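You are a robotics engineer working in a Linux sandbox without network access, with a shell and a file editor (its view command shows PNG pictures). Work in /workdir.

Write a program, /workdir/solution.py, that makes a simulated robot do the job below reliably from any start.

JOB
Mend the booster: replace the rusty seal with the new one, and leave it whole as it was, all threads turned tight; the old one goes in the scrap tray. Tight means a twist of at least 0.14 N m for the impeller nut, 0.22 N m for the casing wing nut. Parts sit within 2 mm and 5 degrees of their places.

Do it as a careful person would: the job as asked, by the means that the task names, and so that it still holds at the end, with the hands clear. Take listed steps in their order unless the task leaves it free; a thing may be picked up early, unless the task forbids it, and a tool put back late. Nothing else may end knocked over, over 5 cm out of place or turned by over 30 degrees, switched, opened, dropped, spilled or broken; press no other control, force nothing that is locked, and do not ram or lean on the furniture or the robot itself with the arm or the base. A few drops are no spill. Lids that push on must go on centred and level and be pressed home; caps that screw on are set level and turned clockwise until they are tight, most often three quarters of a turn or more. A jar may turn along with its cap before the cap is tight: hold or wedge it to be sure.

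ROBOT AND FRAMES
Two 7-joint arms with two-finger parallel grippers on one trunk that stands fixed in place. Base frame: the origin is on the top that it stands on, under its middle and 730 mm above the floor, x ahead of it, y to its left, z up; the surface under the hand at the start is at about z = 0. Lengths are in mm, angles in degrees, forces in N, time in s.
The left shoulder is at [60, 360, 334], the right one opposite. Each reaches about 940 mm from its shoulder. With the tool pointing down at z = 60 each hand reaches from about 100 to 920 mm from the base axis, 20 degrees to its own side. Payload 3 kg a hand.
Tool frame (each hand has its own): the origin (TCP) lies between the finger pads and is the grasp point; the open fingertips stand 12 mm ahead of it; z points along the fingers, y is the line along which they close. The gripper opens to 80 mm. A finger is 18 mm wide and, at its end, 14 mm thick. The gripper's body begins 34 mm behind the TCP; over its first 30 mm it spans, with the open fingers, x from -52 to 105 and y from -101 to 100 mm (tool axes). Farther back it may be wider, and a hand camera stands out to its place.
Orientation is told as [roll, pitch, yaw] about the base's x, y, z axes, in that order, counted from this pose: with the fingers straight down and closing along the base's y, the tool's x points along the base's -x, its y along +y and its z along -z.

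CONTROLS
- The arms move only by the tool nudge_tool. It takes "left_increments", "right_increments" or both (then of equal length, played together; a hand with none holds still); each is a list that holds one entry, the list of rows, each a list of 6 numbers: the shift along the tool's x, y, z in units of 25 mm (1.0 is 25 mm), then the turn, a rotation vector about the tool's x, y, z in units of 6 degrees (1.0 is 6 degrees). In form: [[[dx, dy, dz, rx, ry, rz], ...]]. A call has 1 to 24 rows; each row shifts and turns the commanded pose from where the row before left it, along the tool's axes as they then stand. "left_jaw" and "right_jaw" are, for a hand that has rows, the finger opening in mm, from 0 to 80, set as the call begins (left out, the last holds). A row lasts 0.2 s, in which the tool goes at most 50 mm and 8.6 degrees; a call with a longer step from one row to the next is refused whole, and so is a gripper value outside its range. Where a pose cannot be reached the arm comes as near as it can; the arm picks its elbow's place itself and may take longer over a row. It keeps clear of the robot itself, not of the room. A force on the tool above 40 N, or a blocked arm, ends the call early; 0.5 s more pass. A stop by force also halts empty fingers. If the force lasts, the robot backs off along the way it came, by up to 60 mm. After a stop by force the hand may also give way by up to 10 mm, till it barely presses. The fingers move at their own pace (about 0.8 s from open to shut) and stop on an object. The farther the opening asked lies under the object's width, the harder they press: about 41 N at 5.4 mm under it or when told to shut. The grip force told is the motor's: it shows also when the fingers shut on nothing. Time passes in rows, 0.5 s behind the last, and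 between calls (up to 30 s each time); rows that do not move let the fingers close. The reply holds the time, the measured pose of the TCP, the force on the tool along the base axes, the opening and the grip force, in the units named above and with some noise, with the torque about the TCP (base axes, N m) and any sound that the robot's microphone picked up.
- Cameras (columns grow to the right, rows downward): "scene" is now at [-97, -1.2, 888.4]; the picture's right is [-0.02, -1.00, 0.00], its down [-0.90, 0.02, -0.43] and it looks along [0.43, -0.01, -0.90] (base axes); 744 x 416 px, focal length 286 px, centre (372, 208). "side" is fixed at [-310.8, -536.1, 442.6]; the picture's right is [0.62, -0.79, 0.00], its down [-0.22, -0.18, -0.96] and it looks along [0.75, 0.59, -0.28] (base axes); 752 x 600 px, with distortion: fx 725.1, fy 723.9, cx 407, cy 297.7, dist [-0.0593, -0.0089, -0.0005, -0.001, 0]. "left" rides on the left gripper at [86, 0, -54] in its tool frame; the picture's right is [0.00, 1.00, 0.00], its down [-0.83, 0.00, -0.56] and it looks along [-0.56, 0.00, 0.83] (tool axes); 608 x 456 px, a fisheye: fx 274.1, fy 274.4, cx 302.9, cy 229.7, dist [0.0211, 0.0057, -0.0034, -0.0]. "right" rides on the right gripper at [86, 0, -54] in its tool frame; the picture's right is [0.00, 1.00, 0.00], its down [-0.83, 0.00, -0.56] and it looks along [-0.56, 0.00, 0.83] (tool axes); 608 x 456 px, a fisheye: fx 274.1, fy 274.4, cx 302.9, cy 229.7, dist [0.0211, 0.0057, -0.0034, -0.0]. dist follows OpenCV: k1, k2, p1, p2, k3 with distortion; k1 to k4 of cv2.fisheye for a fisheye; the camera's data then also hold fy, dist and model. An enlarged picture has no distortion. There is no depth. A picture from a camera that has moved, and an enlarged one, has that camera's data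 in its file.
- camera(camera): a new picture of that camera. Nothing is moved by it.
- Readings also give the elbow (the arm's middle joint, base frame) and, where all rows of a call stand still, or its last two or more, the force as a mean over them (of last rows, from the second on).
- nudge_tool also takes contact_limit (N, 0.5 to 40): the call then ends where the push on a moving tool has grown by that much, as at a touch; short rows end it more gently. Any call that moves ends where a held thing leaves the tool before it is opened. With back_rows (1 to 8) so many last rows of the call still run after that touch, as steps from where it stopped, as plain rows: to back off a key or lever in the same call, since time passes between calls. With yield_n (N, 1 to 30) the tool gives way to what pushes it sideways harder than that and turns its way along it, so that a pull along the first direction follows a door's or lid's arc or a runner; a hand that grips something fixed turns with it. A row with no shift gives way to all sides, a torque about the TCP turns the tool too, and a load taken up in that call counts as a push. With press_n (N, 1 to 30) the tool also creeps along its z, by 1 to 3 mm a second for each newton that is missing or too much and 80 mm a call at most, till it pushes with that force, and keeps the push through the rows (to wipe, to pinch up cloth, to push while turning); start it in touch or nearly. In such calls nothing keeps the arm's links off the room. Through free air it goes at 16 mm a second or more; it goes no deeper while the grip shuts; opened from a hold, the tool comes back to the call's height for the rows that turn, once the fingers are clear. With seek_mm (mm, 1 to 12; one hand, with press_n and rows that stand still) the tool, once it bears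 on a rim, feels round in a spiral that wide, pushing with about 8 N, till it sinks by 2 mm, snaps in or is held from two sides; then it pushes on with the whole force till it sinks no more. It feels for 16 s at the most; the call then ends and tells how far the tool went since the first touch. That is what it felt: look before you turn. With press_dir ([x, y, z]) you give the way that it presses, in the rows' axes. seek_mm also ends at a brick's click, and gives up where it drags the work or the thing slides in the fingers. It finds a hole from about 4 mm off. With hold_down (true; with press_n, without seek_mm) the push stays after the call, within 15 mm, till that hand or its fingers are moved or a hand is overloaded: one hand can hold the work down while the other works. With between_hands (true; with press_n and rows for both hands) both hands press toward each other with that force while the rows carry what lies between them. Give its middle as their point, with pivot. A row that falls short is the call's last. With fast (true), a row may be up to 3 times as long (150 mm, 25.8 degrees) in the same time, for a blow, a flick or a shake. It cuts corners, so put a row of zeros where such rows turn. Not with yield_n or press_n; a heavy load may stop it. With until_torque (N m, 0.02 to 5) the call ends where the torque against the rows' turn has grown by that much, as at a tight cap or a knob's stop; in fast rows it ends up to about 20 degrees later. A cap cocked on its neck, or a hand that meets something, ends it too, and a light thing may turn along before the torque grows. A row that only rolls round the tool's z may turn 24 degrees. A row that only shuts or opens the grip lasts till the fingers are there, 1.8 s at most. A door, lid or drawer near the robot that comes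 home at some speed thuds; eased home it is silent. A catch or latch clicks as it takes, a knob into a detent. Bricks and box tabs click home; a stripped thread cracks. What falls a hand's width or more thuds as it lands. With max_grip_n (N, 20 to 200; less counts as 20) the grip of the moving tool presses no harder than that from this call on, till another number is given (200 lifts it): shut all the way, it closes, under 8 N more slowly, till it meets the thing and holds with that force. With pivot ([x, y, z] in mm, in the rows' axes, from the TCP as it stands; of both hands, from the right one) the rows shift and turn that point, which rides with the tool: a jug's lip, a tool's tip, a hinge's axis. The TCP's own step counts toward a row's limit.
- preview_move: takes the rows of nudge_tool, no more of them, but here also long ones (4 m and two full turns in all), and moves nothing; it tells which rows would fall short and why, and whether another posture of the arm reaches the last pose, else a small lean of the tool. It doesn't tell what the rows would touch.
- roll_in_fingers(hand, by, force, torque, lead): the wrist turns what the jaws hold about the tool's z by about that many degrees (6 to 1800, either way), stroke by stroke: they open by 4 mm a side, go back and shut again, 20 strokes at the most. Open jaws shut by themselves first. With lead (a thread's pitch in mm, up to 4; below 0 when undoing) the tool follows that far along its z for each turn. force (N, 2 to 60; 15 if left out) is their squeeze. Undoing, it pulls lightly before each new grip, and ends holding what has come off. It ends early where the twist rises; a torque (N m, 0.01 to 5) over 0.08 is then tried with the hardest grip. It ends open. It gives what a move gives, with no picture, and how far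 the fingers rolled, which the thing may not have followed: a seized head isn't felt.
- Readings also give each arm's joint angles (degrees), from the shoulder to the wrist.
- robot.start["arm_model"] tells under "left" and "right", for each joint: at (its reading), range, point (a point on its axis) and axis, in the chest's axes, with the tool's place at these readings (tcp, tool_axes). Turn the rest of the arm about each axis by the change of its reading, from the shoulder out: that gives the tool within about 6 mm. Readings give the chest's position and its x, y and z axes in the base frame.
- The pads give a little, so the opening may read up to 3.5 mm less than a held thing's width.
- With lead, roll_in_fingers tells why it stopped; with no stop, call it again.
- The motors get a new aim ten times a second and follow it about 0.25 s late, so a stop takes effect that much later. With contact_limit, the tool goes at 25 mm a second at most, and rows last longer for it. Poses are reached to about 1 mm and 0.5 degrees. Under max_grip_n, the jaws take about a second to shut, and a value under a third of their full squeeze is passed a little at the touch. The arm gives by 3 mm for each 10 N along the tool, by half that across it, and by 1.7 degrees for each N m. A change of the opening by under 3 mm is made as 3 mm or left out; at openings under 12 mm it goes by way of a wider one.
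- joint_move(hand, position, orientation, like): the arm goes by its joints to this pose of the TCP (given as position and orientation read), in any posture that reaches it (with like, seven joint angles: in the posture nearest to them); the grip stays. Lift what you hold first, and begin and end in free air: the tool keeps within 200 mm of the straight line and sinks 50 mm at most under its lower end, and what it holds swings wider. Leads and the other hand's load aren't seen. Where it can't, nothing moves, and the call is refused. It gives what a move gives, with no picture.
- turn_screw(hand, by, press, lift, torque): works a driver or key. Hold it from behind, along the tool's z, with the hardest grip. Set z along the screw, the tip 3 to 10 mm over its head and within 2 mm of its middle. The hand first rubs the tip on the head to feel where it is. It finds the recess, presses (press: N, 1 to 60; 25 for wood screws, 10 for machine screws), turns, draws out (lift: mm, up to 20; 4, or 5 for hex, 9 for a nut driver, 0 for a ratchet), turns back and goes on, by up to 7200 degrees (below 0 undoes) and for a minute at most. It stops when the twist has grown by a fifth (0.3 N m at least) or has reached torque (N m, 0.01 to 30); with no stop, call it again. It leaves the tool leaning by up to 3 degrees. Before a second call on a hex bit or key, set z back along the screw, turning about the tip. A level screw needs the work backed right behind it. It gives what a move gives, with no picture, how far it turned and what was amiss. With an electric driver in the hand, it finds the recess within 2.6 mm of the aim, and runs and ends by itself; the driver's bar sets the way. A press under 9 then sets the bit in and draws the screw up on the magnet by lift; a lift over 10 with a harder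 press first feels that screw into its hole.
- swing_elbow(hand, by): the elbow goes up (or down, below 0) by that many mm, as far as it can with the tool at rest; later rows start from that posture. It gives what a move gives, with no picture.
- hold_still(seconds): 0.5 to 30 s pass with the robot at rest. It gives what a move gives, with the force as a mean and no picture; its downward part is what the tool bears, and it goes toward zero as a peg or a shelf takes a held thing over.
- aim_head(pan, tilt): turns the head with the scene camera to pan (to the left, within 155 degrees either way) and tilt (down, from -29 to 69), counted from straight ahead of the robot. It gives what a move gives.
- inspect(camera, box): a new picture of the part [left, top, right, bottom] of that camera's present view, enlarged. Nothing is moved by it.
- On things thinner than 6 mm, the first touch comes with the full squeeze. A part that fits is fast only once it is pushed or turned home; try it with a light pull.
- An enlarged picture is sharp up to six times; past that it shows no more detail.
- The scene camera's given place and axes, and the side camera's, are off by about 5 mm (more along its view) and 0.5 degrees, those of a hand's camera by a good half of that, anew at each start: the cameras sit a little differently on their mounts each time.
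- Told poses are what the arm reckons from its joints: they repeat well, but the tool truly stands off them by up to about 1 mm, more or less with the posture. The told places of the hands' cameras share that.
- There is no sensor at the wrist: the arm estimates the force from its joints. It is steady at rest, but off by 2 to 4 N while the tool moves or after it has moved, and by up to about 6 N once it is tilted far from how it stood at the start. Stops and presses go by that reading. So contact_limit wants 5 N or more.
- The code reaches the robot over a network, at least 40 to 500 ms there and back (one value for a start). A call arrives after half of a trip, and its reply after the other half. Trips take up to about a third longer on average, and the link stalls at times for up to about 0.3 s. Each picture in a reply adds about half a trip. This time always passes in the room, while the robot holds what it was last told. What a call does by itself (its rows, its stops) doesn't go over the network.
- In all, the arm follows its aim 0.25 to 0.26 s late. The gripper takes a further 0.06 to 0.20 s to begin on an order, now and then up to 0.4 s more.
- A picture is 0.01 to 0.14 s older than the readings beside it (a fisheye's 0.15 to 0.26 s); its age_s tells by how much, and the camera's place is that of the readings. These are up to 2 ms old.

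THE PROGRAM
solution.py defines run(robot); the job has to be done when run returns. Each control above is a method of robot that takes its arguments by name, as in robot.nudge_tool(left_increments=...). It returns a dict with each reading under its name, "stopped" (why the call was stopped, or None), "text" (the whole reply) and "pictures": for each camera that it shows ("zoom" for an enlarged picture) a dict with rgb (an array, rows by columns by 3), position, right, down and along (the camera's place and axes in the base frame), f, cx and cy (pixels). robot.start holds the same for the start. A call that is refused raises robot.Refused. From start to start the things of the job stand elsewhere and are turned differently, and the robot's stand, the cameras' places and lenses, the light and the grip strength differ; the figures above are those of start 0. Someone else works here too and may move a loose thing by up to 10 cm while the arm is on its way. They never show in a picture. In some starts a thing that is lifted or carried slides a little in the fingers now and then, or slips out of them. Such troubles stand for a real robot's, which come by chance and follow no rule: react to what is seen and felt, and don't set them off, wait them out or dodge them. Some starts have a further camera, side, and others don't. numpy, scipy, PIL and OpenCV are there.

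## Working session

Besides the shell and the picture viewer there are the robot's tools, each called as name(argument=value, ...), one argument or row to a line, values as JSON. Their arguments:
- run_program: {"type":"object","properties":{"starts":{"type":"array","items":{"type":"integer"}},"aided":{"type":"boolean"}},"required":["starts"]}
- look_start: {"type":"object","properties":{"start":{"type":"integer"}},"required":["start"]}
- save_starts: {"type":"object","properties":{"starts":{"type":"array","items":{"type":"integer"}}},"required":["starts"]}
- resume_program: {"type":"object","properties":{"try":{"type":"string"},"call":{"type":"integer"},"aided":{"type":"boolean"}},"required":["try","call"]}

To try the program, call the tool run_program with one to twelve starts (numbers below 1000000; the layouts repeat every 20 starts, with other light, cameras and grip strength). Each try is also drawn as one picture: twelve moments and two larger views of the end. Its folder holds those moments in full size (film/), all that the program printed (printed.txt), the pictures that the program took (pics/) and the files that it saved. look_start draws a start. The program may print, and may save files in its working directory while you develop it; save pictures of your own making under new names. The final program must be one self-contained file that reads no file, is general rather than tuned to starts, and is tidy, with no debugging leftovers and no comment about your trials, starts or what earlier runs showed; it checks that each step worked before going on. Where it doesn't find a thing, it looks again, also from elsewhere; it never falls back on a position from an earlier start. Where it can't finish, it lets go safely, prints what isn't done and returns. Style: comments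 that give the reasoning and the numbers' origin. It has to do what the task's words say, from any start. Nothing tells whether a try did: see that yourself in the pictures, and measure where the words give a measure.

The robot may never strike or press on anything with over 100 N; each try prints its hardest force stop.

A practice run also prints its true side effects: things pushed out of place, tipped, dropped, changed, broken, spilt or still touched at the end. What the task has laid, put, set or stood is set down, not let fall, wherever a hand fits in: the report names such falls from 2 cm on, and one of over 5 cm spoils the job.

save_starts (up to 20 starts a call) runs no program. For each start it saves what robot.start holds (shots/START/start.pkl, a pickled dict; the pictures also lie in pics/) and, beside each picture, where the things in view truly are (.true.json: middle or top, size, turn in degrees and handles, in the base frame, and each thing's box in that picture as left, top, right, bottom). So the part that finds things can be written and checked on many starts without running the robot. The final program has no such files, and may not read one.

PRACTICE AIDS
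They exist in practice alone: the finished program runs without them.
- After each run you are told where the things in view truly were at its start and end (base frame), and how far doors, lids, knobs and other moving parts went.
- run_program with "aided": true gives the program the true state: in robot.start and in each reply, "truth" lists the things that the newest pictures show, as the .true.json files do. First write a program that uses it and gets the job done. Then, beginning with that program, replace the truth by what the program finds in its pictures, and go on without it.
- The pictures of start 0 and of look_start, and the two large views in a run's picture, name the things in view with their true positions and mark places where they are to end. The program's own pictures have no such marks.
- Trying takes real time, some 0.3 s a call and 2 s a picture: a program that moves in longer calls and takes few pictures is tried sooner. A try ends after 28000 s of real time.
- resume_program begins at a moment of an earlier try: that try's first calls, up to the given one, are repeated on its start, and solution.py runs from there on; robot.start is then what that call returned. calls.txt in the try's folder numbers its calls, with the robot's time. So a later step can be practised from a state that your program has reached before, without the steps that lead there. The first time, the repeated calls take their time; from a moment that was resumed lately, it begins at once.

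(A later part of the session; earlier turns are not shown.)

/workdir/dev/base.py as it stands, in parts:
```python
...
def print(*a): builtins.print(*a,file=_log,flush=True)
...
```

```bash
cd /workdir && cat src/30_vision.py src/50_coarse.py
```

```text
# ------------------------------------------------------------------ pictures

class View:
    """A picture with its camera. `error` is the camera's shift and turn, in its own axes."""

    def __init__(self, picture, error=np.zeros(6)):
        self.picture = picture
        self.rgb = np.asarray(picture['rgb'], np.float32)
        self.tensors, self.paints = {}, {}
        self.correct(error)

    def correct(self, error):
        told = np.array([self.picture[key] for key in ('right', 'down', 'along')], float).T
        self.place = np.array(self.picture['position'], float) + told @ error[:3]
        self.axes = told @ Rotation.from_rotvec(error[3:], degrees=True).as_matrix()

    def project(self, points):
        x, y, z = np.moveaxis((np.asarray(points, float) - self.place) @ self.axes, -1, 0)
        lens = self.picture
        if lens.get('model') == 'fisheye':
            off = np.maximum(np.hypot(x, y), 1e-9)
            angle = np.arctan2(off, z)
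            scale = angle * np.polyval([*lens['dist'][::-1], 1.0], angle ** 2) / off
        else:
            scale = 1 / np.maximum(z, 1e-3)
        return np.stack([lens['cx'] + lens['f'] * x * scale,
                         lens['cy'] + lens.get('fy', lens['f']) * y * scale], -1)

    def scale(self, point):
        """Pixels per mm at a point."""
        ends = self.project([point, point + self.axes[:, 0]])
        return float(np.linalg.norm(ends[1] - ends[0]))

    def edges(self, blur):
        """Colour structure tensor, scaled so that a step of n grey levels gives n squared."""
        blur = round(max(blur, 0.8), 1)
        if blur not in self.tensors:
            soft = cv2.GaussianBlur(self.rgb, (0, 0), blur)
            gain = math.sqrt(2 * math.pi * (blur ** 2 + 1)) / 8  # Sobel's weights add up to 8
            dx, dy = (cv2.Sobel(soft, cv2.CV_32F, i, 1 - i) * gain for i in (1, 0))
            self.tensors[blur] = np.dstack([(dx * dx).mean(2), (dx * dy).mean(2), (dy * dy).mean(2)])
        return self.tensors[blur]

    def contrast(self, pixels, normals, blur):
        """Edge strength across and along the given normals."""
        xx, xy, yy = np.moveaxis(sample(self.edges(blur), pixels), -1, 0)
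        nx, ny = normals[..., 0], normals[..., 1]
        across = np.maximum(xx * nx * nx + 2 * xy * nx * ny + yy * ny * ny, 0)
        return np.sqrt(across), np.sqrt(np.maximum(xx + yy - across, 0))

    def paint(self, colour):
        """A map from 0 to 1 of one colour, judged against the bench's wood so that the cast drops out."""
        if not self.paints:
            logs = np.log(cv2.GaussianBlur(self.rgb, (0, 0), 0.7) + 8)
            warm, ruddy, light = logs[..., 0] - logs[..., 2], logs[..., 0] - logs[..., 1], logs.mean(2)
            wood = (warm > 0.18) & (warm < 0.75) & (abs(ruddy - warm / 2) < 0.14) & (abs(light - 4.6) < 0.6)
            for tint, usual in ((warm, 0.4), (ruddy, 0.2), (light, 4.6)):
                tint -= np.median(tint[wood]) if wood.mean() > 0.03 else usual

            def ramp(values, start, end):
                return np.clip((values - start) / (end - start), 0, 1)

            # Against wood, log(R/B) is -1.4 on the pump, -0.35 on grey and white and +0.6 on brass;
            # log(R/G) is +0.9 on the tray.
            blue, red = ramp(warm, -0.7, -1.1), ramp(ruddy, 0.35, 0.65)
            grey = ramp(warm, -0.1, -0.25) * (1 - blue)
            brass = ramp(warm, 0.2, 0.45) * (1 - red)
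            self.paints = {'blue': blue, 'red': red, 'grey': grey, 'brass': brass,
                           'white': grey * ramp(light, 0.1, 0.35),
                           'wood': (1 - blue) * (1 - red) * (1 - grey) * (1 - brass)}
        return self.paints[colour]

    def outline(self, strokes):
        """Middles and normals in the picture of short 3-D strokes [..., 2, 3]."""
        ends = self.project(strokes)
        run = ends[..., 1, :] - ends[..., 0, :]
        run /= np.maximum(np.linalg.norm(run, axis=-1, keepdims=True), 1e-9)
        return ends.mean(-2), run[..., ::-1] * [1, -1]


def sample(image, pixels):
    pixels = np.clip(pixels, -9, 9999).astype(np.float32)
    return cv2.remap(image, pixels[..., 0], pixels[..., 1], cv2.INTER_LINEAR)


def circle(radius, z, centre=(0.0, 0.0), count=None, arc=(0, 360)):
    """A level circle, or an arc of it, as short strokes."""
    count = count or int(min(16 + 2 * radius, 56) * (arc[1] - arc[0]) / 360)
    angles = np.radians(arc[0] + (np.arange(count)[:, None] + [0.45, 0.55]) * (arc[1] - arc[0]) / count)
    return np.stack([centre[0] + radius * np.cos(angles), centre[1] + radius * np.sin(angles),
                     np.full(angles.shape, float(z))], -1)


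def line(start, end, count):
    shares = (np.arange(count)[:, None, None] + np.array([0.45, 0.55])[:, None]) / count
    return np.array(start, float) + shares * (np.array(end, float) - start)


def polygon(corners, count):
    return np.concatenate([line(corners[i - 1], corner, count) for i, corner in enumerate(corners)])


def rectangle(half_x, half_y, z, count):
    return polygon([(half_x, half_y, z), (-half_x, half_y, z), (-half_x, -half_y, z),
                    (half_x, -half_y, z)], count)


def attitude(where):
    """Axes of a part at [x, y, z, yaw, tilt about base x, tilt about base y]."""
    return Rotation.from_rotvec([where[4], where[5], 0.0], degrees=True).as_matrix() @ spin(where[3])


def placed(strokes, where):
    return strokes @ attitude(where).T + where[:3]


def match(view, strokes, reach, blur=1.0):
    """For each stroke the nearest edge within `reach` pixels: its place, normal and weight."""
    middles, normals = view.outline(strokes)
    steps = np.arange(-reach - 0.5, reach + 0.6, 0.5)
    pixels = middles[:, None] + steps[:, None] * normals[:, None]
    across, along = view.contrast(pixels, normals[:, None], blur)
    before, here, after = across[:, :-2], across[:, 1:-1], across[:, 2:]
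    # An edge peaks across the stroke and runs within 27 degrees of it; under 5 levels it is grain.
    peak = (here >= before) & (here > after) & (here > 5) & (here > 2 * along[:, 1:-1])
    merit = peak * here / (here + 15) * np.exp(-0.5 * (steps[1:-1] / reach) ** 2)
    rows, best = np.arange(len(merit)), merit.argmax(1)
    a, b, c = before[rows, best], here[rows, best], after[rows, best]
    shift = steps[1:-1][best] + 0.25 * (a - c) / np.minimum(a - 2 * b + c, -1e-6) * peak[rows, best]
    return middles + shift[:, None] * normals, normals, peak[rows, best] * b / (b + 15)


def misfit(view, strokes, matched):
    found, normals, weights = matched
    return weights * ((view.project(strokes.mean(1)) - found) * normals).sum(1)


def refine(view, strokes, where, freedom):
    """Pull an outline onto the picture's edges.

    Each row of `freedom` is a change of `where` that is to be expected. Returns the pose and the
    share of the outline that lies on an edge.
    """
    freedom = np.atleast_2d(np.array(freedom, float))
    amounts = np.zeros(len(freedom))
    scale = view.scale(where[:3])
    for reach in (1.2, 0.8, 0.5, 0.35):  # mm
        matched = match(view, placed(strokes, where + amounts @ freedom), max(reach * scale, 1.5))
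        amounts = least_squares(
            lambda a: np.append(misfit(view, placed(strokes, where + a @ freedom), matched), 0.5 * a),
            amounts, loss='soft_l1', f_scale=0.5, max_nfev=12).x
    where = where + amounts @ freedom
    weights = match(view, placed(strokes, where), max(0.3 * scale, 1.0))[2]
    return where, float((weights > 0).mean())


def search(view, strokes, starts, shifts, blur):
    """Score the outline at each start pose, moved by each shift. Returns (score, pose), best first."""
    ranked = []
    for where in starts:
        base = placed(strokes, where)
        normals = view.outline(base)[1]
        scores = []
        for part in np.array_split(shifts, 1 + len(shifts) // 4000):
            pixels = view.project(base.mean(1) + part[:, None])
            across, along = view.contrast(pixels, normals, blur * view.scale(where[:3]))
            scores.append((across / (across + 20) - 0.7 * along / (along + 20)).mean(1))
        scores = np.concatenate(scores)
        best = scores.argmax()
        ranked.append((float(scores[best]), where + np.append(shifts[best], [0, 0, 0])))
    return sorted(ranked, key=lambda entry: -entry[0])


def probe(view, patches, yaws, places):
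    """Coarse search by colour. `patches` holds (strokes, colour map) pairs that should agree.

    Returns the product of the patches' mean values at the best place, and that pose.
    """
    best = (-1.0, None)
    for yaw in yaws:
        scores = np.ones(len(places))
        for strokes, image in patches:
            points = strokes.mean(1) @ spin(yaw).T
            scores *= np.concatenate([sample(image, view.project(points + part[:, None])).mean(1)
                                      for part in np.array_split(places, 1 + len(places) // 8000)])
        if scores.max() > best[0]:
            best = (float(scores.max()), np.array([*places[scores.argmax()], yaw, 0, 0]))
    return best


def grid(reach, step):
    """Level shifts that fill a disc."""
    ticks = np.arange(-math.floor(reach / step), math.floor(reach / step) + 1) * step
    x, y = np.meshgrid(ticks, ticks)
    return np.stack([x, y, 0 * x], -1)[np.hypot(x, y) <= reach]


def calibrate(views, strokes, where):
    """The hand camera's mounting error and a fixed part's pose, from views all round that part."""
    def unpack(values):
        for view in views:
            view.correct(values[:6])
        return where + [values[6], values[7], 0, values[8], 0, 0]

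    expected = np.array([3, 3, 5, 0.3, 0.3, 0.3, 9, 9, 9])  # the mount's stated tolerance
    values = np.zeros(9)
    for reach in (12.0, 2.0, 0.0, 0.0):
        here = unpack(values)
        matches = []
        for view in views:
            # At first the views disagree by millimetres, so each finds the part on its own.
            own = here
            if reach:
                own = search(view, strokes, [here], grid(reach, 0.5), 0.5)[0][1]
                own = refine(view, strokes, own, np.diag([1, 1, 2, 1, 0, 0])[:4])[0]
            matches.append(match(view, placed(strokes, own), max(0.4 * view.scale(here[:3]), 1.5)))

        def misfits(trial):
            outline = placed(strokes, unpack(trial))
            return np.concatenate([trial / expected]
                                  + [misfit(v, outline, m) for v, m in zip(views, matches)])

        values = least_squares(misfits, values, loss='soft_l1', f_scale=0.5, max_nfev=25).x
    shares = [(m[2] > 0).mean() for m in matches]
    return values[:6], unpack(values), shares


BENCH = np.array([330.0, 0.0, 0.0])  # middle of the area that both arms can work in


def leaflet_rim(margin):
    """The leaflet's face, 420 x 306 mm, leaning back 30 degrees; its origin is the middle of its foot."""
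    slope = np.array([0.5, 0.0, 0.866])
    low, high, side = -margin * slope, (306 + margin) * slope, np.array([0, 210.0 + margin, 0])
    return polygon([low - side, low + side, high + side, high - side], 9)


def spot_pump(view):
    blue = view.paint('blue')
    patches = [(circle(32, 130), blue), (circle(18, 140), blue), (circle(52, 130), 1 - 0.7 * blue)]
    return probe(view, patches, [0], BENCH + grid(380, 5))


def spot_leaflet(view):
    white = view.paint('white')
    patches = [(leaflet_rim(-12), white), (leaflet_rim(-70), white), (leaflet_rim(20), 1 - white)]
    where = probe(view, patches, range(-60, 61, 6), BENCH + grid(380, 15))[1]
    patches = [(leaflet_rim(-4), white), (leaflet_rim(6), 1 - white)]
    return probe(view, patches, where[3] + np.arange(-6, 7), where[:3] + grid(30, 2))


def spot_tray(view, around=BENCH, reach=380):
    red = view.paint('red')
    patches = [(rectangle(50, 40, 15, 6), red), (rectangle(25, 20, 4, 2), red),
               (rectangle(64, 54, 15, 6), 1 - 0.8 * red)]
    where = probe(view, patches, range(0, 180, 30), around + grid(reach, 8))[1]
    return probe(view, patches, range(0, 180, 5), where[:3] + grid(14, 2))
```

```bash
cd /workdir && cat dev/devtools.py dev/off.py dev/t10.py dev/base.py
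```

```text
# ---- development only
import builtins, json, pickle
_log = open('log.txt', 'w')
def log(*a):
    builtins.print(*[np.round(x, 2) if isinstance(x, (np.ndarray, float)) else x for x in a], file=_log, flush=True)
np.set_printoptions(suppress=True, linewidth=200)
def extra(rep):
    return ' | '.join(l for l in rep['text'].split('\n') if not l.startswith(('time_s','left_','right_','chest ','head pan','left joints','right joints','stops so far','stopped in','hardest press')))
class Spy:
    def __init__(s, robot):
        s.r = robot; s.start = robot.start; s.Refused = robot.Refused; s.n = 0; s.truth = {}; s.note(robot.start); s.pics = []
    def note(s, rep):
        seen = {}
        for t in rep.get('truth', []) or []: seen.setdefault(t['name'], []).append(t)
        s.truth.update(seen); s.seen = seen
    def __getattr__(s, name):
        def call(**kw):
            s.n += 1
            rep = getattr(s.r, name)(**kw)
            if rep.get('pictures'):
                s.note(rep)
                log('  #%d %s %s' % (s.n, name, kw.get('camera')))
                s.pics.append({'n': s.n, 'tag': getattr(Spy, 'tag', ''), 'truth': rep.get('truth'), 'cam': kw.get('camera'), 'box': kw.get('box'),
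                               'read': {k: v for k, v in rep.items() if k.startswith(('left_', 'right_'))},
                               'pic': [{k: (np.asarray(v).tolist() if k != 'model' else v) for k, v in p.items() if k != 'rgb'} for p in rep['pictures'].values()][0]})
                json.dump(s.pics, open('pics.json', 'w'))
            elif name == 'preview_move':
                log('  #%d preview' % s.n, rep['text'][:300].replace('\n', ' | '))
            else:
                h = 'left' if 'left_increments' in kw or kw.get('hand') == 'left' else 'right'
                o = {k: v for k, v in kw.items() if 'incr' not in k}
                log('  #%d t%.0f' % (s.n, rep['time_s']), name[:5], h[0], len(kw.get(h + '_increments', [[]])[0]), ' '.join('%s=%s' % (k.replace(h + '_', ''), v) for k, v in o.items()), rep[h + '_position'], rep[h + '_orientation'], 'F', rep[h + '_ft_force'], 'Mz', rep[h + '_moment'][2], 'op', rep[h + '_opening'], 'q7', rep[h + '_joint angles'][6], (rep['stopped'] or '')[:130], extra(rep)[:250])
            return rep
        return call
# offline helpers
import sys,json,glob,os,math,numpy as np,cv2
src=''.join(open(f).read() for f in sorted(glob.glob('/workdir/src/*.py')))
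exec(compile(src,'src','exec'),globals())
np.set_printoptions(suppress=True,linewidth=200,precision=2)
def loadpic(f):
    d=json.load(open(f[:-4]+'.json'));d['rgb']=cv2.imread(f)[:,:,::-1].copy();return d
def runpics(run):
    meta=json.load(open(f'/workdir/runs/{run}/pics.json'))
    fs=[f for f in sorted(glob.glob(f'/workdir/runs/{run}/pics/*.png'),key=lambda f:int(os.path.basename(f).split('_')[0])) if not os.path.basename(f).startswith('000')]
    assert len(fs)>=len(meta),(len(fs),len(meta))
    for m,f in zip(meta,fs[len(fs)-len(meta):]):
        m['file']=f
    return meta
def pic(m):
    d=dict(m['pic']);d['rgb']=cv2.imread(m['file'])[:,:,::-1].copy();return d
def tru(m,name): return [t for t in (m['truth'] or []) if name in t['name']]
def draw(view,strokes,half=None,out=600,weights=None):
    mid,n=view.outline(strokes)
    c=(mid.min(0)+mid.max(0))/2;half=half or (mid.max(0)-mid.min(0)).max()*0.62
    k=out/(2*half);M=np.array([[k,0,-k*(c[0]-half)],[0,k,-k*(c[1]-half)]])
    im=cv2.warpAffine(view.rgb.astype(np.uint8)[:,:,::-1].copy(),M,(out,out),flags=cv2.INTER_CUBIC)
    for i,p in enumerate(mid@M[:,:2].T+M[:,2]):
        cv2.circle(im,(int(p[0]*16),int(p[1]*16)),20,(0,255,0) if weights is None or weights[i]>0 else (0,0,255),-1,cv2.LINE_AA,4)
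    return im
def sheet(ims,n,out='/tmp/m1.png',labels=None):
    H=max(i.shape[0] for i in ims);W=max(i.shape[1] for i in ims);R=(len(ims)+n-1)//n
    M=np.zeros((R*H,n*W,3),np.uint8)
    for k,i in enumerate(ims):
        y,x=k//n*H,k%n*W;M[y:y+i.shape[0],x:x+i.shape[1]]=i
        if labels: cv2.putText(M,str(labels[k]),(x+3,y+14),0,0.5,(0,255,255),1)
    cv2.imwrite(out,M)
def tune(obs,build,p,reach=0.4):
    """obs: [(view,where)], build(p)->strokes"""
    p=np.array(p,float)
    for it in range(2):
        ms=[match(v,placed(build(p),w),max(reach*v.scale(w[:3]),1.5)) for v,w in obs]
        p0=p.copy()
        p=least_squares(lambda q:np.concatenate([(q-p0)*2]+[misfit(v,placed(build(q),w),m) for (v,w),m in zip(obs,ms)]),p,loss='soft_l1',f_scale=.5).x
    return p,np.mean([(m[2]>0).mean() for m in ms])
def T0(s):
    d={}
    for t in json.load(open(f'/workdir/shots/{s%20}/pics/000_scene.true.json'))['things']: d.setdefault(t['name'],t)
    return d

def fish(c,P):
    d=np.asarray(P,float)-c['position'];x,y,z=d@c['right'],d@c['down'],d@c['along']
    if c.get('model')=='fisheye':
        r=np.hypot(x,y);th=np.arctan2(r,z);k=c['dist'];td=th*(1+k[0]*th**2+k[1]*th**4+k[2]*th**6+k[3]*th**8)
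        return np.array([c['cx']+c['f']*td*x/r,c['cy']+c['fy']*td*y/r]).T
    return np.array([c['cx']+c['f']*x/z,c['cy']+c.get('fy',c['f'])*y/z]).T
def run(robot):
    robot=Spy(robot)
    A=Arm(robot,'right');L=Arm(robot,'left')
    T=robot.truth
    c=T['blue booster casing'][0]['centre'];C=np.array([c[0]+11.3,c[1]]);S=np.array(T['new seal'][0]['centre'][:2])
    c0=robot.start['pictures']['right'];ax0=A.axes.copy();p0=A.position.copy()
    def cam():
        M=A.axes@ax0.T
        c=dict(c0);c['position']=A.position+M@(np.array(c0['position'])-p0)
        for k in('right','down','along'):c[k]=M@np.array(c0[k])
        return c
    def zoom(P,rad,tag):
        Spy.tag=tag
        c=cam();u,v=fish(c,P);h=c['f']*rad/np.linalg.norm(np.array(P)-c['position']);H,W=c['rgb'].shape[:2]
        robot.inspect(camera='right',box=[float(max(0,u-h)),float(max(0,v-h)),float(min(W,u+h)),float(min(H,v+h))])
    L.go(pose([480,440],540,0))
    robot.aim_head(pan=0,tilt=64)
    Spy.tag='scene';sc=robot.camera(camera='scene')['pictures']['scene']
    u,v=fish(sc,[300,30,0]);robot.inspect(camera='scene',box=[float(u-140),float(v-78),float(u+140),float(v+78)])
    A.go(pose(A.aim,360,0),pose(C,330,45),pose(C,260,90),rest=1,jaw=80)
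    Spy.tag='high';robot.camera(camera='right')
    zoom([*C,135],90,'cal0')
    for i,(d,z,yaw) in enumerate([((0,0),178,90),((0,0),178,0),((0,0),178,180),((0,55),190,90),((-45,-15),215,90),((45,-15),215,90)]):
        A.rebase();A.go(pose(C+d,z,yaw),rest=1);zoom([*C,137],85,'cal%d'%(i+1))
    A.rebase();A.go(pose(C,215,90))
    for z in (205,195,188,181,174):
        A.rebase();A.go(pose(C,z,90),step=5,rest=1);log('err',A.position-[*C,z])
    A.go(pose(C,300,90))
    # which seal grasps are in reach?
    d=S-C
    hover=pose(S,300,135)
    ok=A.go(hover,rest=1);log('hover',ok,A.aim)
    zoom([*S,16],110,'sealhigh')
    for yaw in (45,90,135,180,225,270):
        for lean in (0,25):
            t=pose(S,19,yaw,lean);up=pose(S,300,yaw,lean)
            rows=[]
            keep=A.aim.copy(),A.aim_axes.copy()
            for tt in [A.aim+(up-A.aim)*k/8 for k in range(1,9)]+[up+(t-up)*k/14 for k in range(1,15)]:
                R=tool_axes(*tt[3:]);rows.append([*(A.aim_axes.T@(tt[:3]-A.aim[:3])/25),*(Rotation.from_matrix(A.aim_axes.T@R).as_rotvec(degrees=True)/6)]);A.aim,A.aim_axes=tt,R
            A.aim,A.aim_axes=keep
            log('yaw',yaw,'lean',lean);robot.preview_move(right_increments=[np.array(rows).tolist()])
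    A.go(pose(C,330,90))
import math, json, pickle
import numpy as np, cv2
from scipy.spatial.transform import Rotation as Rot
_log=open('log.txt','w')
import builtins
def print(*a): builtins.print(*a,file=_log,flush=True)
R0=np.diag([-1.,1.,-1.])
def Rof(rpy): return Rot.from_euler('xyz',rpy,degrees=True).as_matrix()@R0
def rpyof(R): return Rot.from_matrix(R@R0.T).as_euler('xyz',degrees=True)
def extra(rep):
    return ' | '.join(l for l in rep['text'].split('\n') if not l.startswith(('time_s','left_','right_','chest ','head pan','left joints','right joints','stops so far','stopped in')))
class Arm:
    def __init__(s,robot,hand):
        s.r=robot;s.h=hand;s.sync(robot.start)
    def sync(s,rep):
        s.last=rep
        s.p=np.array(rep[s.h+'_position'],float);s.R=Rof(rep[s.h+'_orientation'])
    def rows(s,p,R,step=40,ang=8,n=None):
        d=np.asarray(p,float)-s.p; rv=Rot.from_matrix(s.R.T@R).as_rotvec()
        n=n or max(1,math.ceil(np.linalg.norm(d)/step),math.ceil(np.degrees(np.linalg.norm(rv))/ang))
        out=[];Rc=s.R
        for i in range(n):
            out.append(list(Rc.T@d/n/25)+list(np.degrees(rv)/n/6))
            Rc=Rc@Rot.from_rotvec(rv/n).as_matrix()
        return [[float(x) for x in r] for r in out]
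    def go(s,p,R=None,jaw=None,step=40,ang=8,n=None,**kw):
        R=s.R if R is None else R
        rows=s.rows(p,R,step,ang,n)
        for i in range(0,len(rows),24):
            a={s.h+'_increments':[rows[i:i+24]]}
            if jaw is not None:a[s.h+'_jaw']=jaw
            rep=s.r.nudge_tool(**a,**kw)
            s.last=rep
            if rep['stopped']: break
        if rep['stopped']: s.sync(rep)
        else: s.p=np.asarray(p,float);s.R=R
        s.show(rep,'go %s'%np.round(p,1))
        return rep
    def show(s,rep,tag=''):
        h=s.h
        print(tag,'t',rep['time_s'],rep[h+'_position'],rep[h+'_orientation'],'F',rep[h+'_ft_force'],'M',rep[h+'_moment'],'op',rep[h+'_opening'],rep[h+'_gripper_force'],'q7',rep[h+'_joint angles'][6],(rep['stopped'] or '')[:95],extra(rep))
    def roll(s,deg,dz=0,jaw=None,per=24,**kw):
        # deg: yaw change (ccw from above), dz: up
        n=max(1,math.ceil(abs(deg)/per))
        rows=[[0,0,-dz/n/25,0,0,-deg/n/6]]*n
        a={s.h+'_increments':[rows]}
        if jaw is not None:a[s.h+'_jaw']=jaw
        rep=s.r.nudge_tool(**a,**kw); s.last=rep
        if rep['stopped']: s.sync(rep)
        else:
            s.p=s.p-s.R[:,2]*dz; s.R=s.R@Rot.from_euler('z',-deg,degrees=True).as_matrix()
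        s.show(rep,'roll %s'%deg);return rep
    def seq(s,items,jaw=None,tag='seq',**kw):
        # items: ('w',n) | ('z',dz,n) | ('r',deg,dz)
        rows=[];dzs=0;dg=0
        for it in items:
            if it[0]=='w': rows+=[[0]*6]*it[1]
            elif it[0]=='z': rows+=[[0,0,-it[1]/it[2]/25,0,0,0]]*it[2];dzs+=it[1]
            else:
                n=math.ceil(abs(it[1])/23); rows+=[[0,0,-it[2]/n/25,0,0,-it[1]/n/6]]*n;dzs+=it[2];dg+=it[1]
        a={s.h+'_increments':[rows]}
        if jaw is not None:a[s.h+'_jaw']=jaw
        rep=s.r.nudge_tool(**a,**kw); s.last=rep
        if rep['stopped']: s.sync(rep)
        else:
            s.p=s.p-s.R[:,2]*dzs; s.R=s.R@Rot.from_euler('z',-dg,degrees=True).as_matrix()
        s.show(rep,tag);return rep
    def settle(s,p,R=None,tol=0.25,n=4):
        R=s.R if R is None else R
        for i in range(n):
            s.sync(s.last)
            if np.linalg.norm(s.p-p)<tol and i: break
            s.go(p,R)
        s.p=np.array(p,float);s.R=R
    def jaw(s,w,**kw):
        rep=s.r.nudge_tool(**{s.h+'_increments':[[[0]*6]],s.h+'_jaw':w},**kw);s.last=rep
        s.show(rep,'jaw %s'%w);return rep
def truth(rep,names=None):
    for t in rep.get('truth',[]):
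        if names is None or any(n in t['name'] for n in names): print('    T',t['name'],t.get('centre') or t.get('top'),t['size'],'yaw',t['yaw'],'tilt',t.get('tilt'),t.get('foot_top_z'))
def proj(c,P):
    d=np.asarray(P,float)-c['position'];x,y,z=d@c['right'],d@c['down'],d@c['along']
    if c.get('model')=='fisheye':
        r=np.hypot(x,y);th=np.arctan2(r,z);k=c['dist'];td=th*(1+k[0]*th**2+k[1]*th**4+k[2]*th**6+k[3]*th**8)
        return np.array([c['cx']+c['f']*td*x/r,c['cy']+c['fy']*td*y/r]).T
    return np.array([c['cx']+c['f']*x/z,c['cy']+c.get('fy',c['f'])*y/z]).T
def zoom(robot,cam,c,P,half):
    u,v=proj(c,P);H,W=c['rgb'].shape[:2]
    return robot.inspect(camera=cam,box=[float(max(0,u-half)),float(max(0,v-half*H/W)),float(min(W,u+half)),float(min(H,v+half*H/W))])


def is_off(A):
    if A.last['right_ft_force'][2]<-4: return False
    z=A.last['right_position'][2]
    r=A.seq([('z',3,2),('w',1)],tag='confirm')
    return r['right_ft_force'][2]>-4 and r['right_position'][2]-z>2
def unwing(A,xy):
    A.go([*xy,190],Rof([0,0,90]),jaw=30)
    A.go([*xy,145.],step=15)
    A.seq([('w',5),('r',105,0.3)],jaw=0,max_grip_n=60)
    foot=127.25;back=205
    for k in range(24):
        z=max(145,foot+13.5); up=foot+36
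        A.seq([('w',1),('z',up-A.p[2],2),('r',-back,0),('z',z-up,3)],jaw=28)
        r=A.seq([('w',4),('r',back,0.5)]+([('z',3,1),('w',1)] if k>8 else []),jaw=0,tag='turn%d'%k)
        foot+=back/360; back=180
        if k>8 and is_off(A): print('off at',foot);return
    raise SystemExit
def unhex(A,xy):
    A.go([*xy,170],Rof([0,0,0]),jaw=30)
    A.go([*xy,133.5],step=15)
    foot=119
    for k in range(24):
        r=A.seq([('w',4),('r',180,0.6)]+([('z',3,1),('w',1)] if k>2 else []),jaw=0,tag='hturn%d'%k)
        foot+=0.6
        if k>2 and is_off(A): print('off at',foot);return
        if k%4==0: r=A.r.inspect(camera='right',box=[220,220,380,380]);truth(r,['impeller'])
        A.seq([('w',2),('r',-180,foot+14.5-A.p[2])],jaw=30)
    raise SystemExit
def place(A,xy,z,jaw):
    A.go([*xy,A.p[2]],Rof([0,0,90])); A.go([*xy,z+6]); A.go([*xy,z-3],step=1.,contact_limit=6)
    p=A.p.copy()
    A.jaw(jaw); A.go([*xy,200]); return p
```

```bash
cd /workdir && ls runs/010_start0 runs/010_start0/pics runs/009_start9 runs/009_start9/pics runs/007_start9/pics runs/006_start9/pics | head -150; cat dev/t9.py | head -80
```

```text
runs/006_start9/pics:
000_left.json
000_left.png
000_right.json
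000_right.png
000_scene.json
000_scene.png
000_side.json
000_side.png
044_zoom.json
044_zoom.png
046_zoom.json
046_zoom.png
092_zoom.json
092_zoom.png
094_zoom.json
094_zoom.png
107_zoom.json
107_zoom.png
108_right.json
108_right.png
117_zoom.json
117_zoom.png
118_zoom.json
118_zoom.png
122_zoom.json
122_zoom.png
133_zoom.json
133_zoom.png
144_zoom.json
144_zoom.png
156_zoom.json
156_zoom.png
158_zoom.json
158_zoom.png
165_zoom.json
165_zoom.png
167_zoom.json
167_zoom.png

runs/007_start9/pics:
168_zoom.json
168_zoom.png
169_side.json
169_side.png
179_zoom.json
179_zoom.png
180_zoom.json
180_zoom.png
189_zoom.json
189_zoom.png
190_zoom.json
190_zoom.png
195_zoom.json
195_zoom.png
196_zoom.json
196_zoom.png
205_zoom.json
205_zoom.png
206_zoom.json
206_zoom.png
215_zoom.json
215_zoom.png
216_zoom.json
216_zoom.png
224_zoom.json
224_zoom.png
225_zoom.json
225_zoom.png
229_zoom.json
229_zoom.png
240_zoom.json
240_zoom.png
241_zoom.json
241_zoom.png
246_zoom.json
246_zoom.png
247_zoom.json
247_zoom.png
250_zoom.json
250_zoom.png
251_zoom.json
251_zoom.png
252_zoom.json
252_zoom.png

runs/009_start9:
calls.txt
film
film.png
log.txt
pics
printed.txt
solution.py

runs/009_start9/pics:
229_side.json
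229_side.png
236_zoom.json
236_zoom.png
238_zoom.json
238_zoom.png
241_zoom.json
241_zoom.png
243_zoom.json
243_zoom.png
250_zoom.json
250_zoom.png
251_zoom.json
251_zoom.png
253_zoom.json
253_zoom.png
255_zoom.json
255_zoom.png
257_zoom.json
257_zoom.png
259_zoom.json
259_zoom.png
262_zoom.json
262_zoom.png
263_zoom.json
263_zoom.png
267_zoom.json
267_zoom.png
272_zoom.json
272_zoom.png
277_zoom.json
277_zoom.png
279_zoom.json
279_zoom.png
282_zoom.json
282_zoom.png
286_zoom.json
286_zoom.png
290_zoom.json
290_zoom.png
296_zoom.json
296_zoom.png
298_zoom.json
298_zoom.png
301_zoom.json
301_zoom.png
305_zoom.json
305_zoom.png
309_zoom.json
309_zoom.png
316_zoom.json
316_zoom.png
318_zoom.json
318_zoom.png

def run(robot):
    A=Arm(robot,'right'); side=robot.camera(camera='side')['pictures']['side']
    C=np.array([255.,40,0])
    def look(names,z=105):
        r=zoom(robot,'side',side,C+[0,0,z],63);truth(r,names)
    def hand(names):
        r=robot.inspect(camera='right',box=[200,170,400,370]);truth(r,names)
    def turn_to(p,yaw0,yaw1):
        n=math.ceil(abs(yaw1-yaw0)/80)
        p0=A.p.copy()
        for i in range(1,n+1): A.go(p0+(np.array(p)-p0)*i/n,Rof([0,0,yaw0+(yaw1-yaw0)*i/n]))
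    def still(n=2,**kw):
        r=robot.nudge_tool(right_increments=[[[0]*6]*n],**kw);A.last=r;A.show(r,'still %s'%kw)
        if kw: A.sync(r)
        return r
    r=robot.swing_elbow(hand='right',by=200);A.sync(r)
    turn_to([253,170,200],90,262)
    A.go([253,170,170],jaw=42);hand(['new'])
    A.go([253,170,60],step=15);hand(['new'])
    A.go([253,170,19],step=5,contact_limit=8)
    A.jaw(0,max_grip_n=200);hand(['new'])
    A.go([253,170,180]);hand(['new'])
    turn_to(C+[0,0,180],262,90)
    A.go(C+[0,0,152]);still();hand(['new']);look(['new'],125)
    A.go(C+[0,0,104],step=2,contact_limit=6)
    look(['new'])
    still(10,press_n=10);look(['new'])
    still(10,press_n=20);look(['new'])
    still(10,press_n=28);look(['new'])
    A.jaw(42);A.go(C+[0,0,150]);hand(['new']);look(['new'])
    # spacer
    A.go(C+[0,0,200]);A.go([340,-160,200],Rof([0,0,90]),jaw=36);A.go([340,-160,60]);hand(['spacer'])
    A.go([340,-160,14],step=10);A.jaw(0);A.go([340,-160,180]);hand(['spacer']);A.go(C+[0,0,180]);A.go(C+[0,0,148]);still()
    A.go(C+[0,0,108],step=2,contact_limit=6);look(['spacer','new'])
    still(5,press_n=8);look(['spacer'])
    A.jaw(36);A.go(C+[0,0,150]);hand(['spacer'])
    # impeller
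    A.go(C+[0,0,200]);A.go([391,-128,200],Rof([0,0,90]),jaw=75);A.go([391,-128,60]);hand(['closed'])
    A.go([391,-128,13],step=10);A.jaw(0);A.go([391,-128,180]);hand(['closed']);A.go(C+[0,0,180]);A.go(C+[0,0,146]);still()
    A.go(C+[0,0,115],step=2,contact_limit=6);look(['closed'])
    still(5,press_n=8);look(['closed','spacer','new'])
    A.jaw(75);A.go(C+[0,0,150]);hand(['closed'])
    # hex
    A.go(C+[0,0,200]);A.go([321,-252,200],Rof([0,0,90]),jaw=34);A.go([321,-252,60]);hand(['impeller nut'])
    A.go([321,-252,14],step=10);A.jaw(0);A.go([321,-252,180]);hand(['impeller nut'])
    turn_to(C+[0,0,180],90,195);A.go(C+[0,0,148]);still()
    A.go(C+[0,0,135],step=1,contact_limit=5);look(['impeller nut'],125)
    for k in range(2):
        A.seq([('r',-90,0)],press_n=5,until_torque=0.25);A.sync(A.last);look(['impeller nut'],125)
    A.seq([('w',2)],jaw=30);A.seq([('r',180,0)]);look(['impeller nut'],125)
```

View /workdir/start0/pics/000_scene.png

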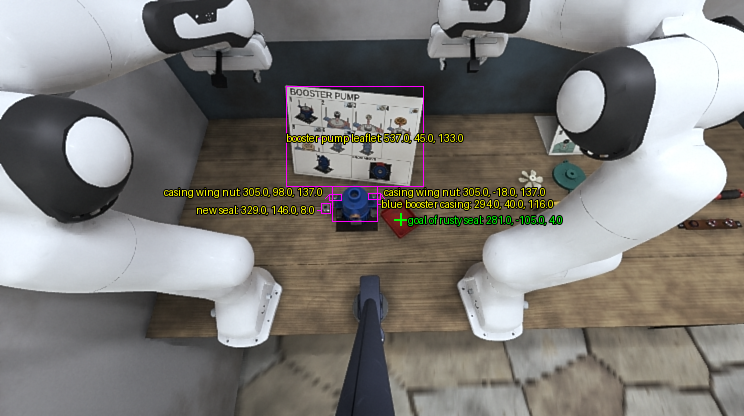

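```bash
cd /workdir && cat dev/mont.py; python3 dev/mont.py /tmp/m1.png 5 0.5 runs/007_start9/pics/*_zoom.png; python3 dev/mont.py /tmp/m2.png 6 0.42 runs/009_start9/pics/*_zoom.png; cat runs/009_start9/pics/236_zoom.json; python3 -c "
import cv2
for f in ['/tmp/m1.png','/tmp/m2.png','runs/009_start9/pics/236_zoom.png']: print(cv2.imread(f).shape)"
```

```text
import sys,cv2,numpy as np
out=sys.argv[1];n=int(sys.argv[2]);sc=float(sys.argv[3]);fs=sys.argv[4:]
ims=[cv2.imread(f) for f in fs]
ims=[cv2.resize(i,None,fx=sc,fy=sc,interpolation=cv2.INTER_AREA if sc<1 else cv2.INTER_CUBIC) for i in ims]
H=max(i.shape[0] for i in ims);W=max(i.shape[1] for i in ims)
R=(len(ims)+n-1)//n
M=np.zeros((R*H,n*W,3),np.uint8)
for k,(i,f) in enumerate(zip(ims,fs)):
    y,x=k//n*H,k%n*W
    M[y:y+i.shape[0],x:x+i.shape[1]]=i
    cv2.putText(M,f.split('/')[-1][:-4],(x+3,y+12),0,0.45,(0,255,255),1)
cv2.imwrite(out,M)
{"position": [264.3, 255.7, 224.8], "right": [0.9906, -0.1364, 0.0025], "down": [-0.1142, -0.8191, 0.5622], "along": [-0.0746, -0.5572, -0.827], "f": 728.8, "cx": 313.5, "cy": 174.5, "age_s": 0.209}(1520, 1880, 3)
(1275, 1896, 3)
(608, 608, 3)
```

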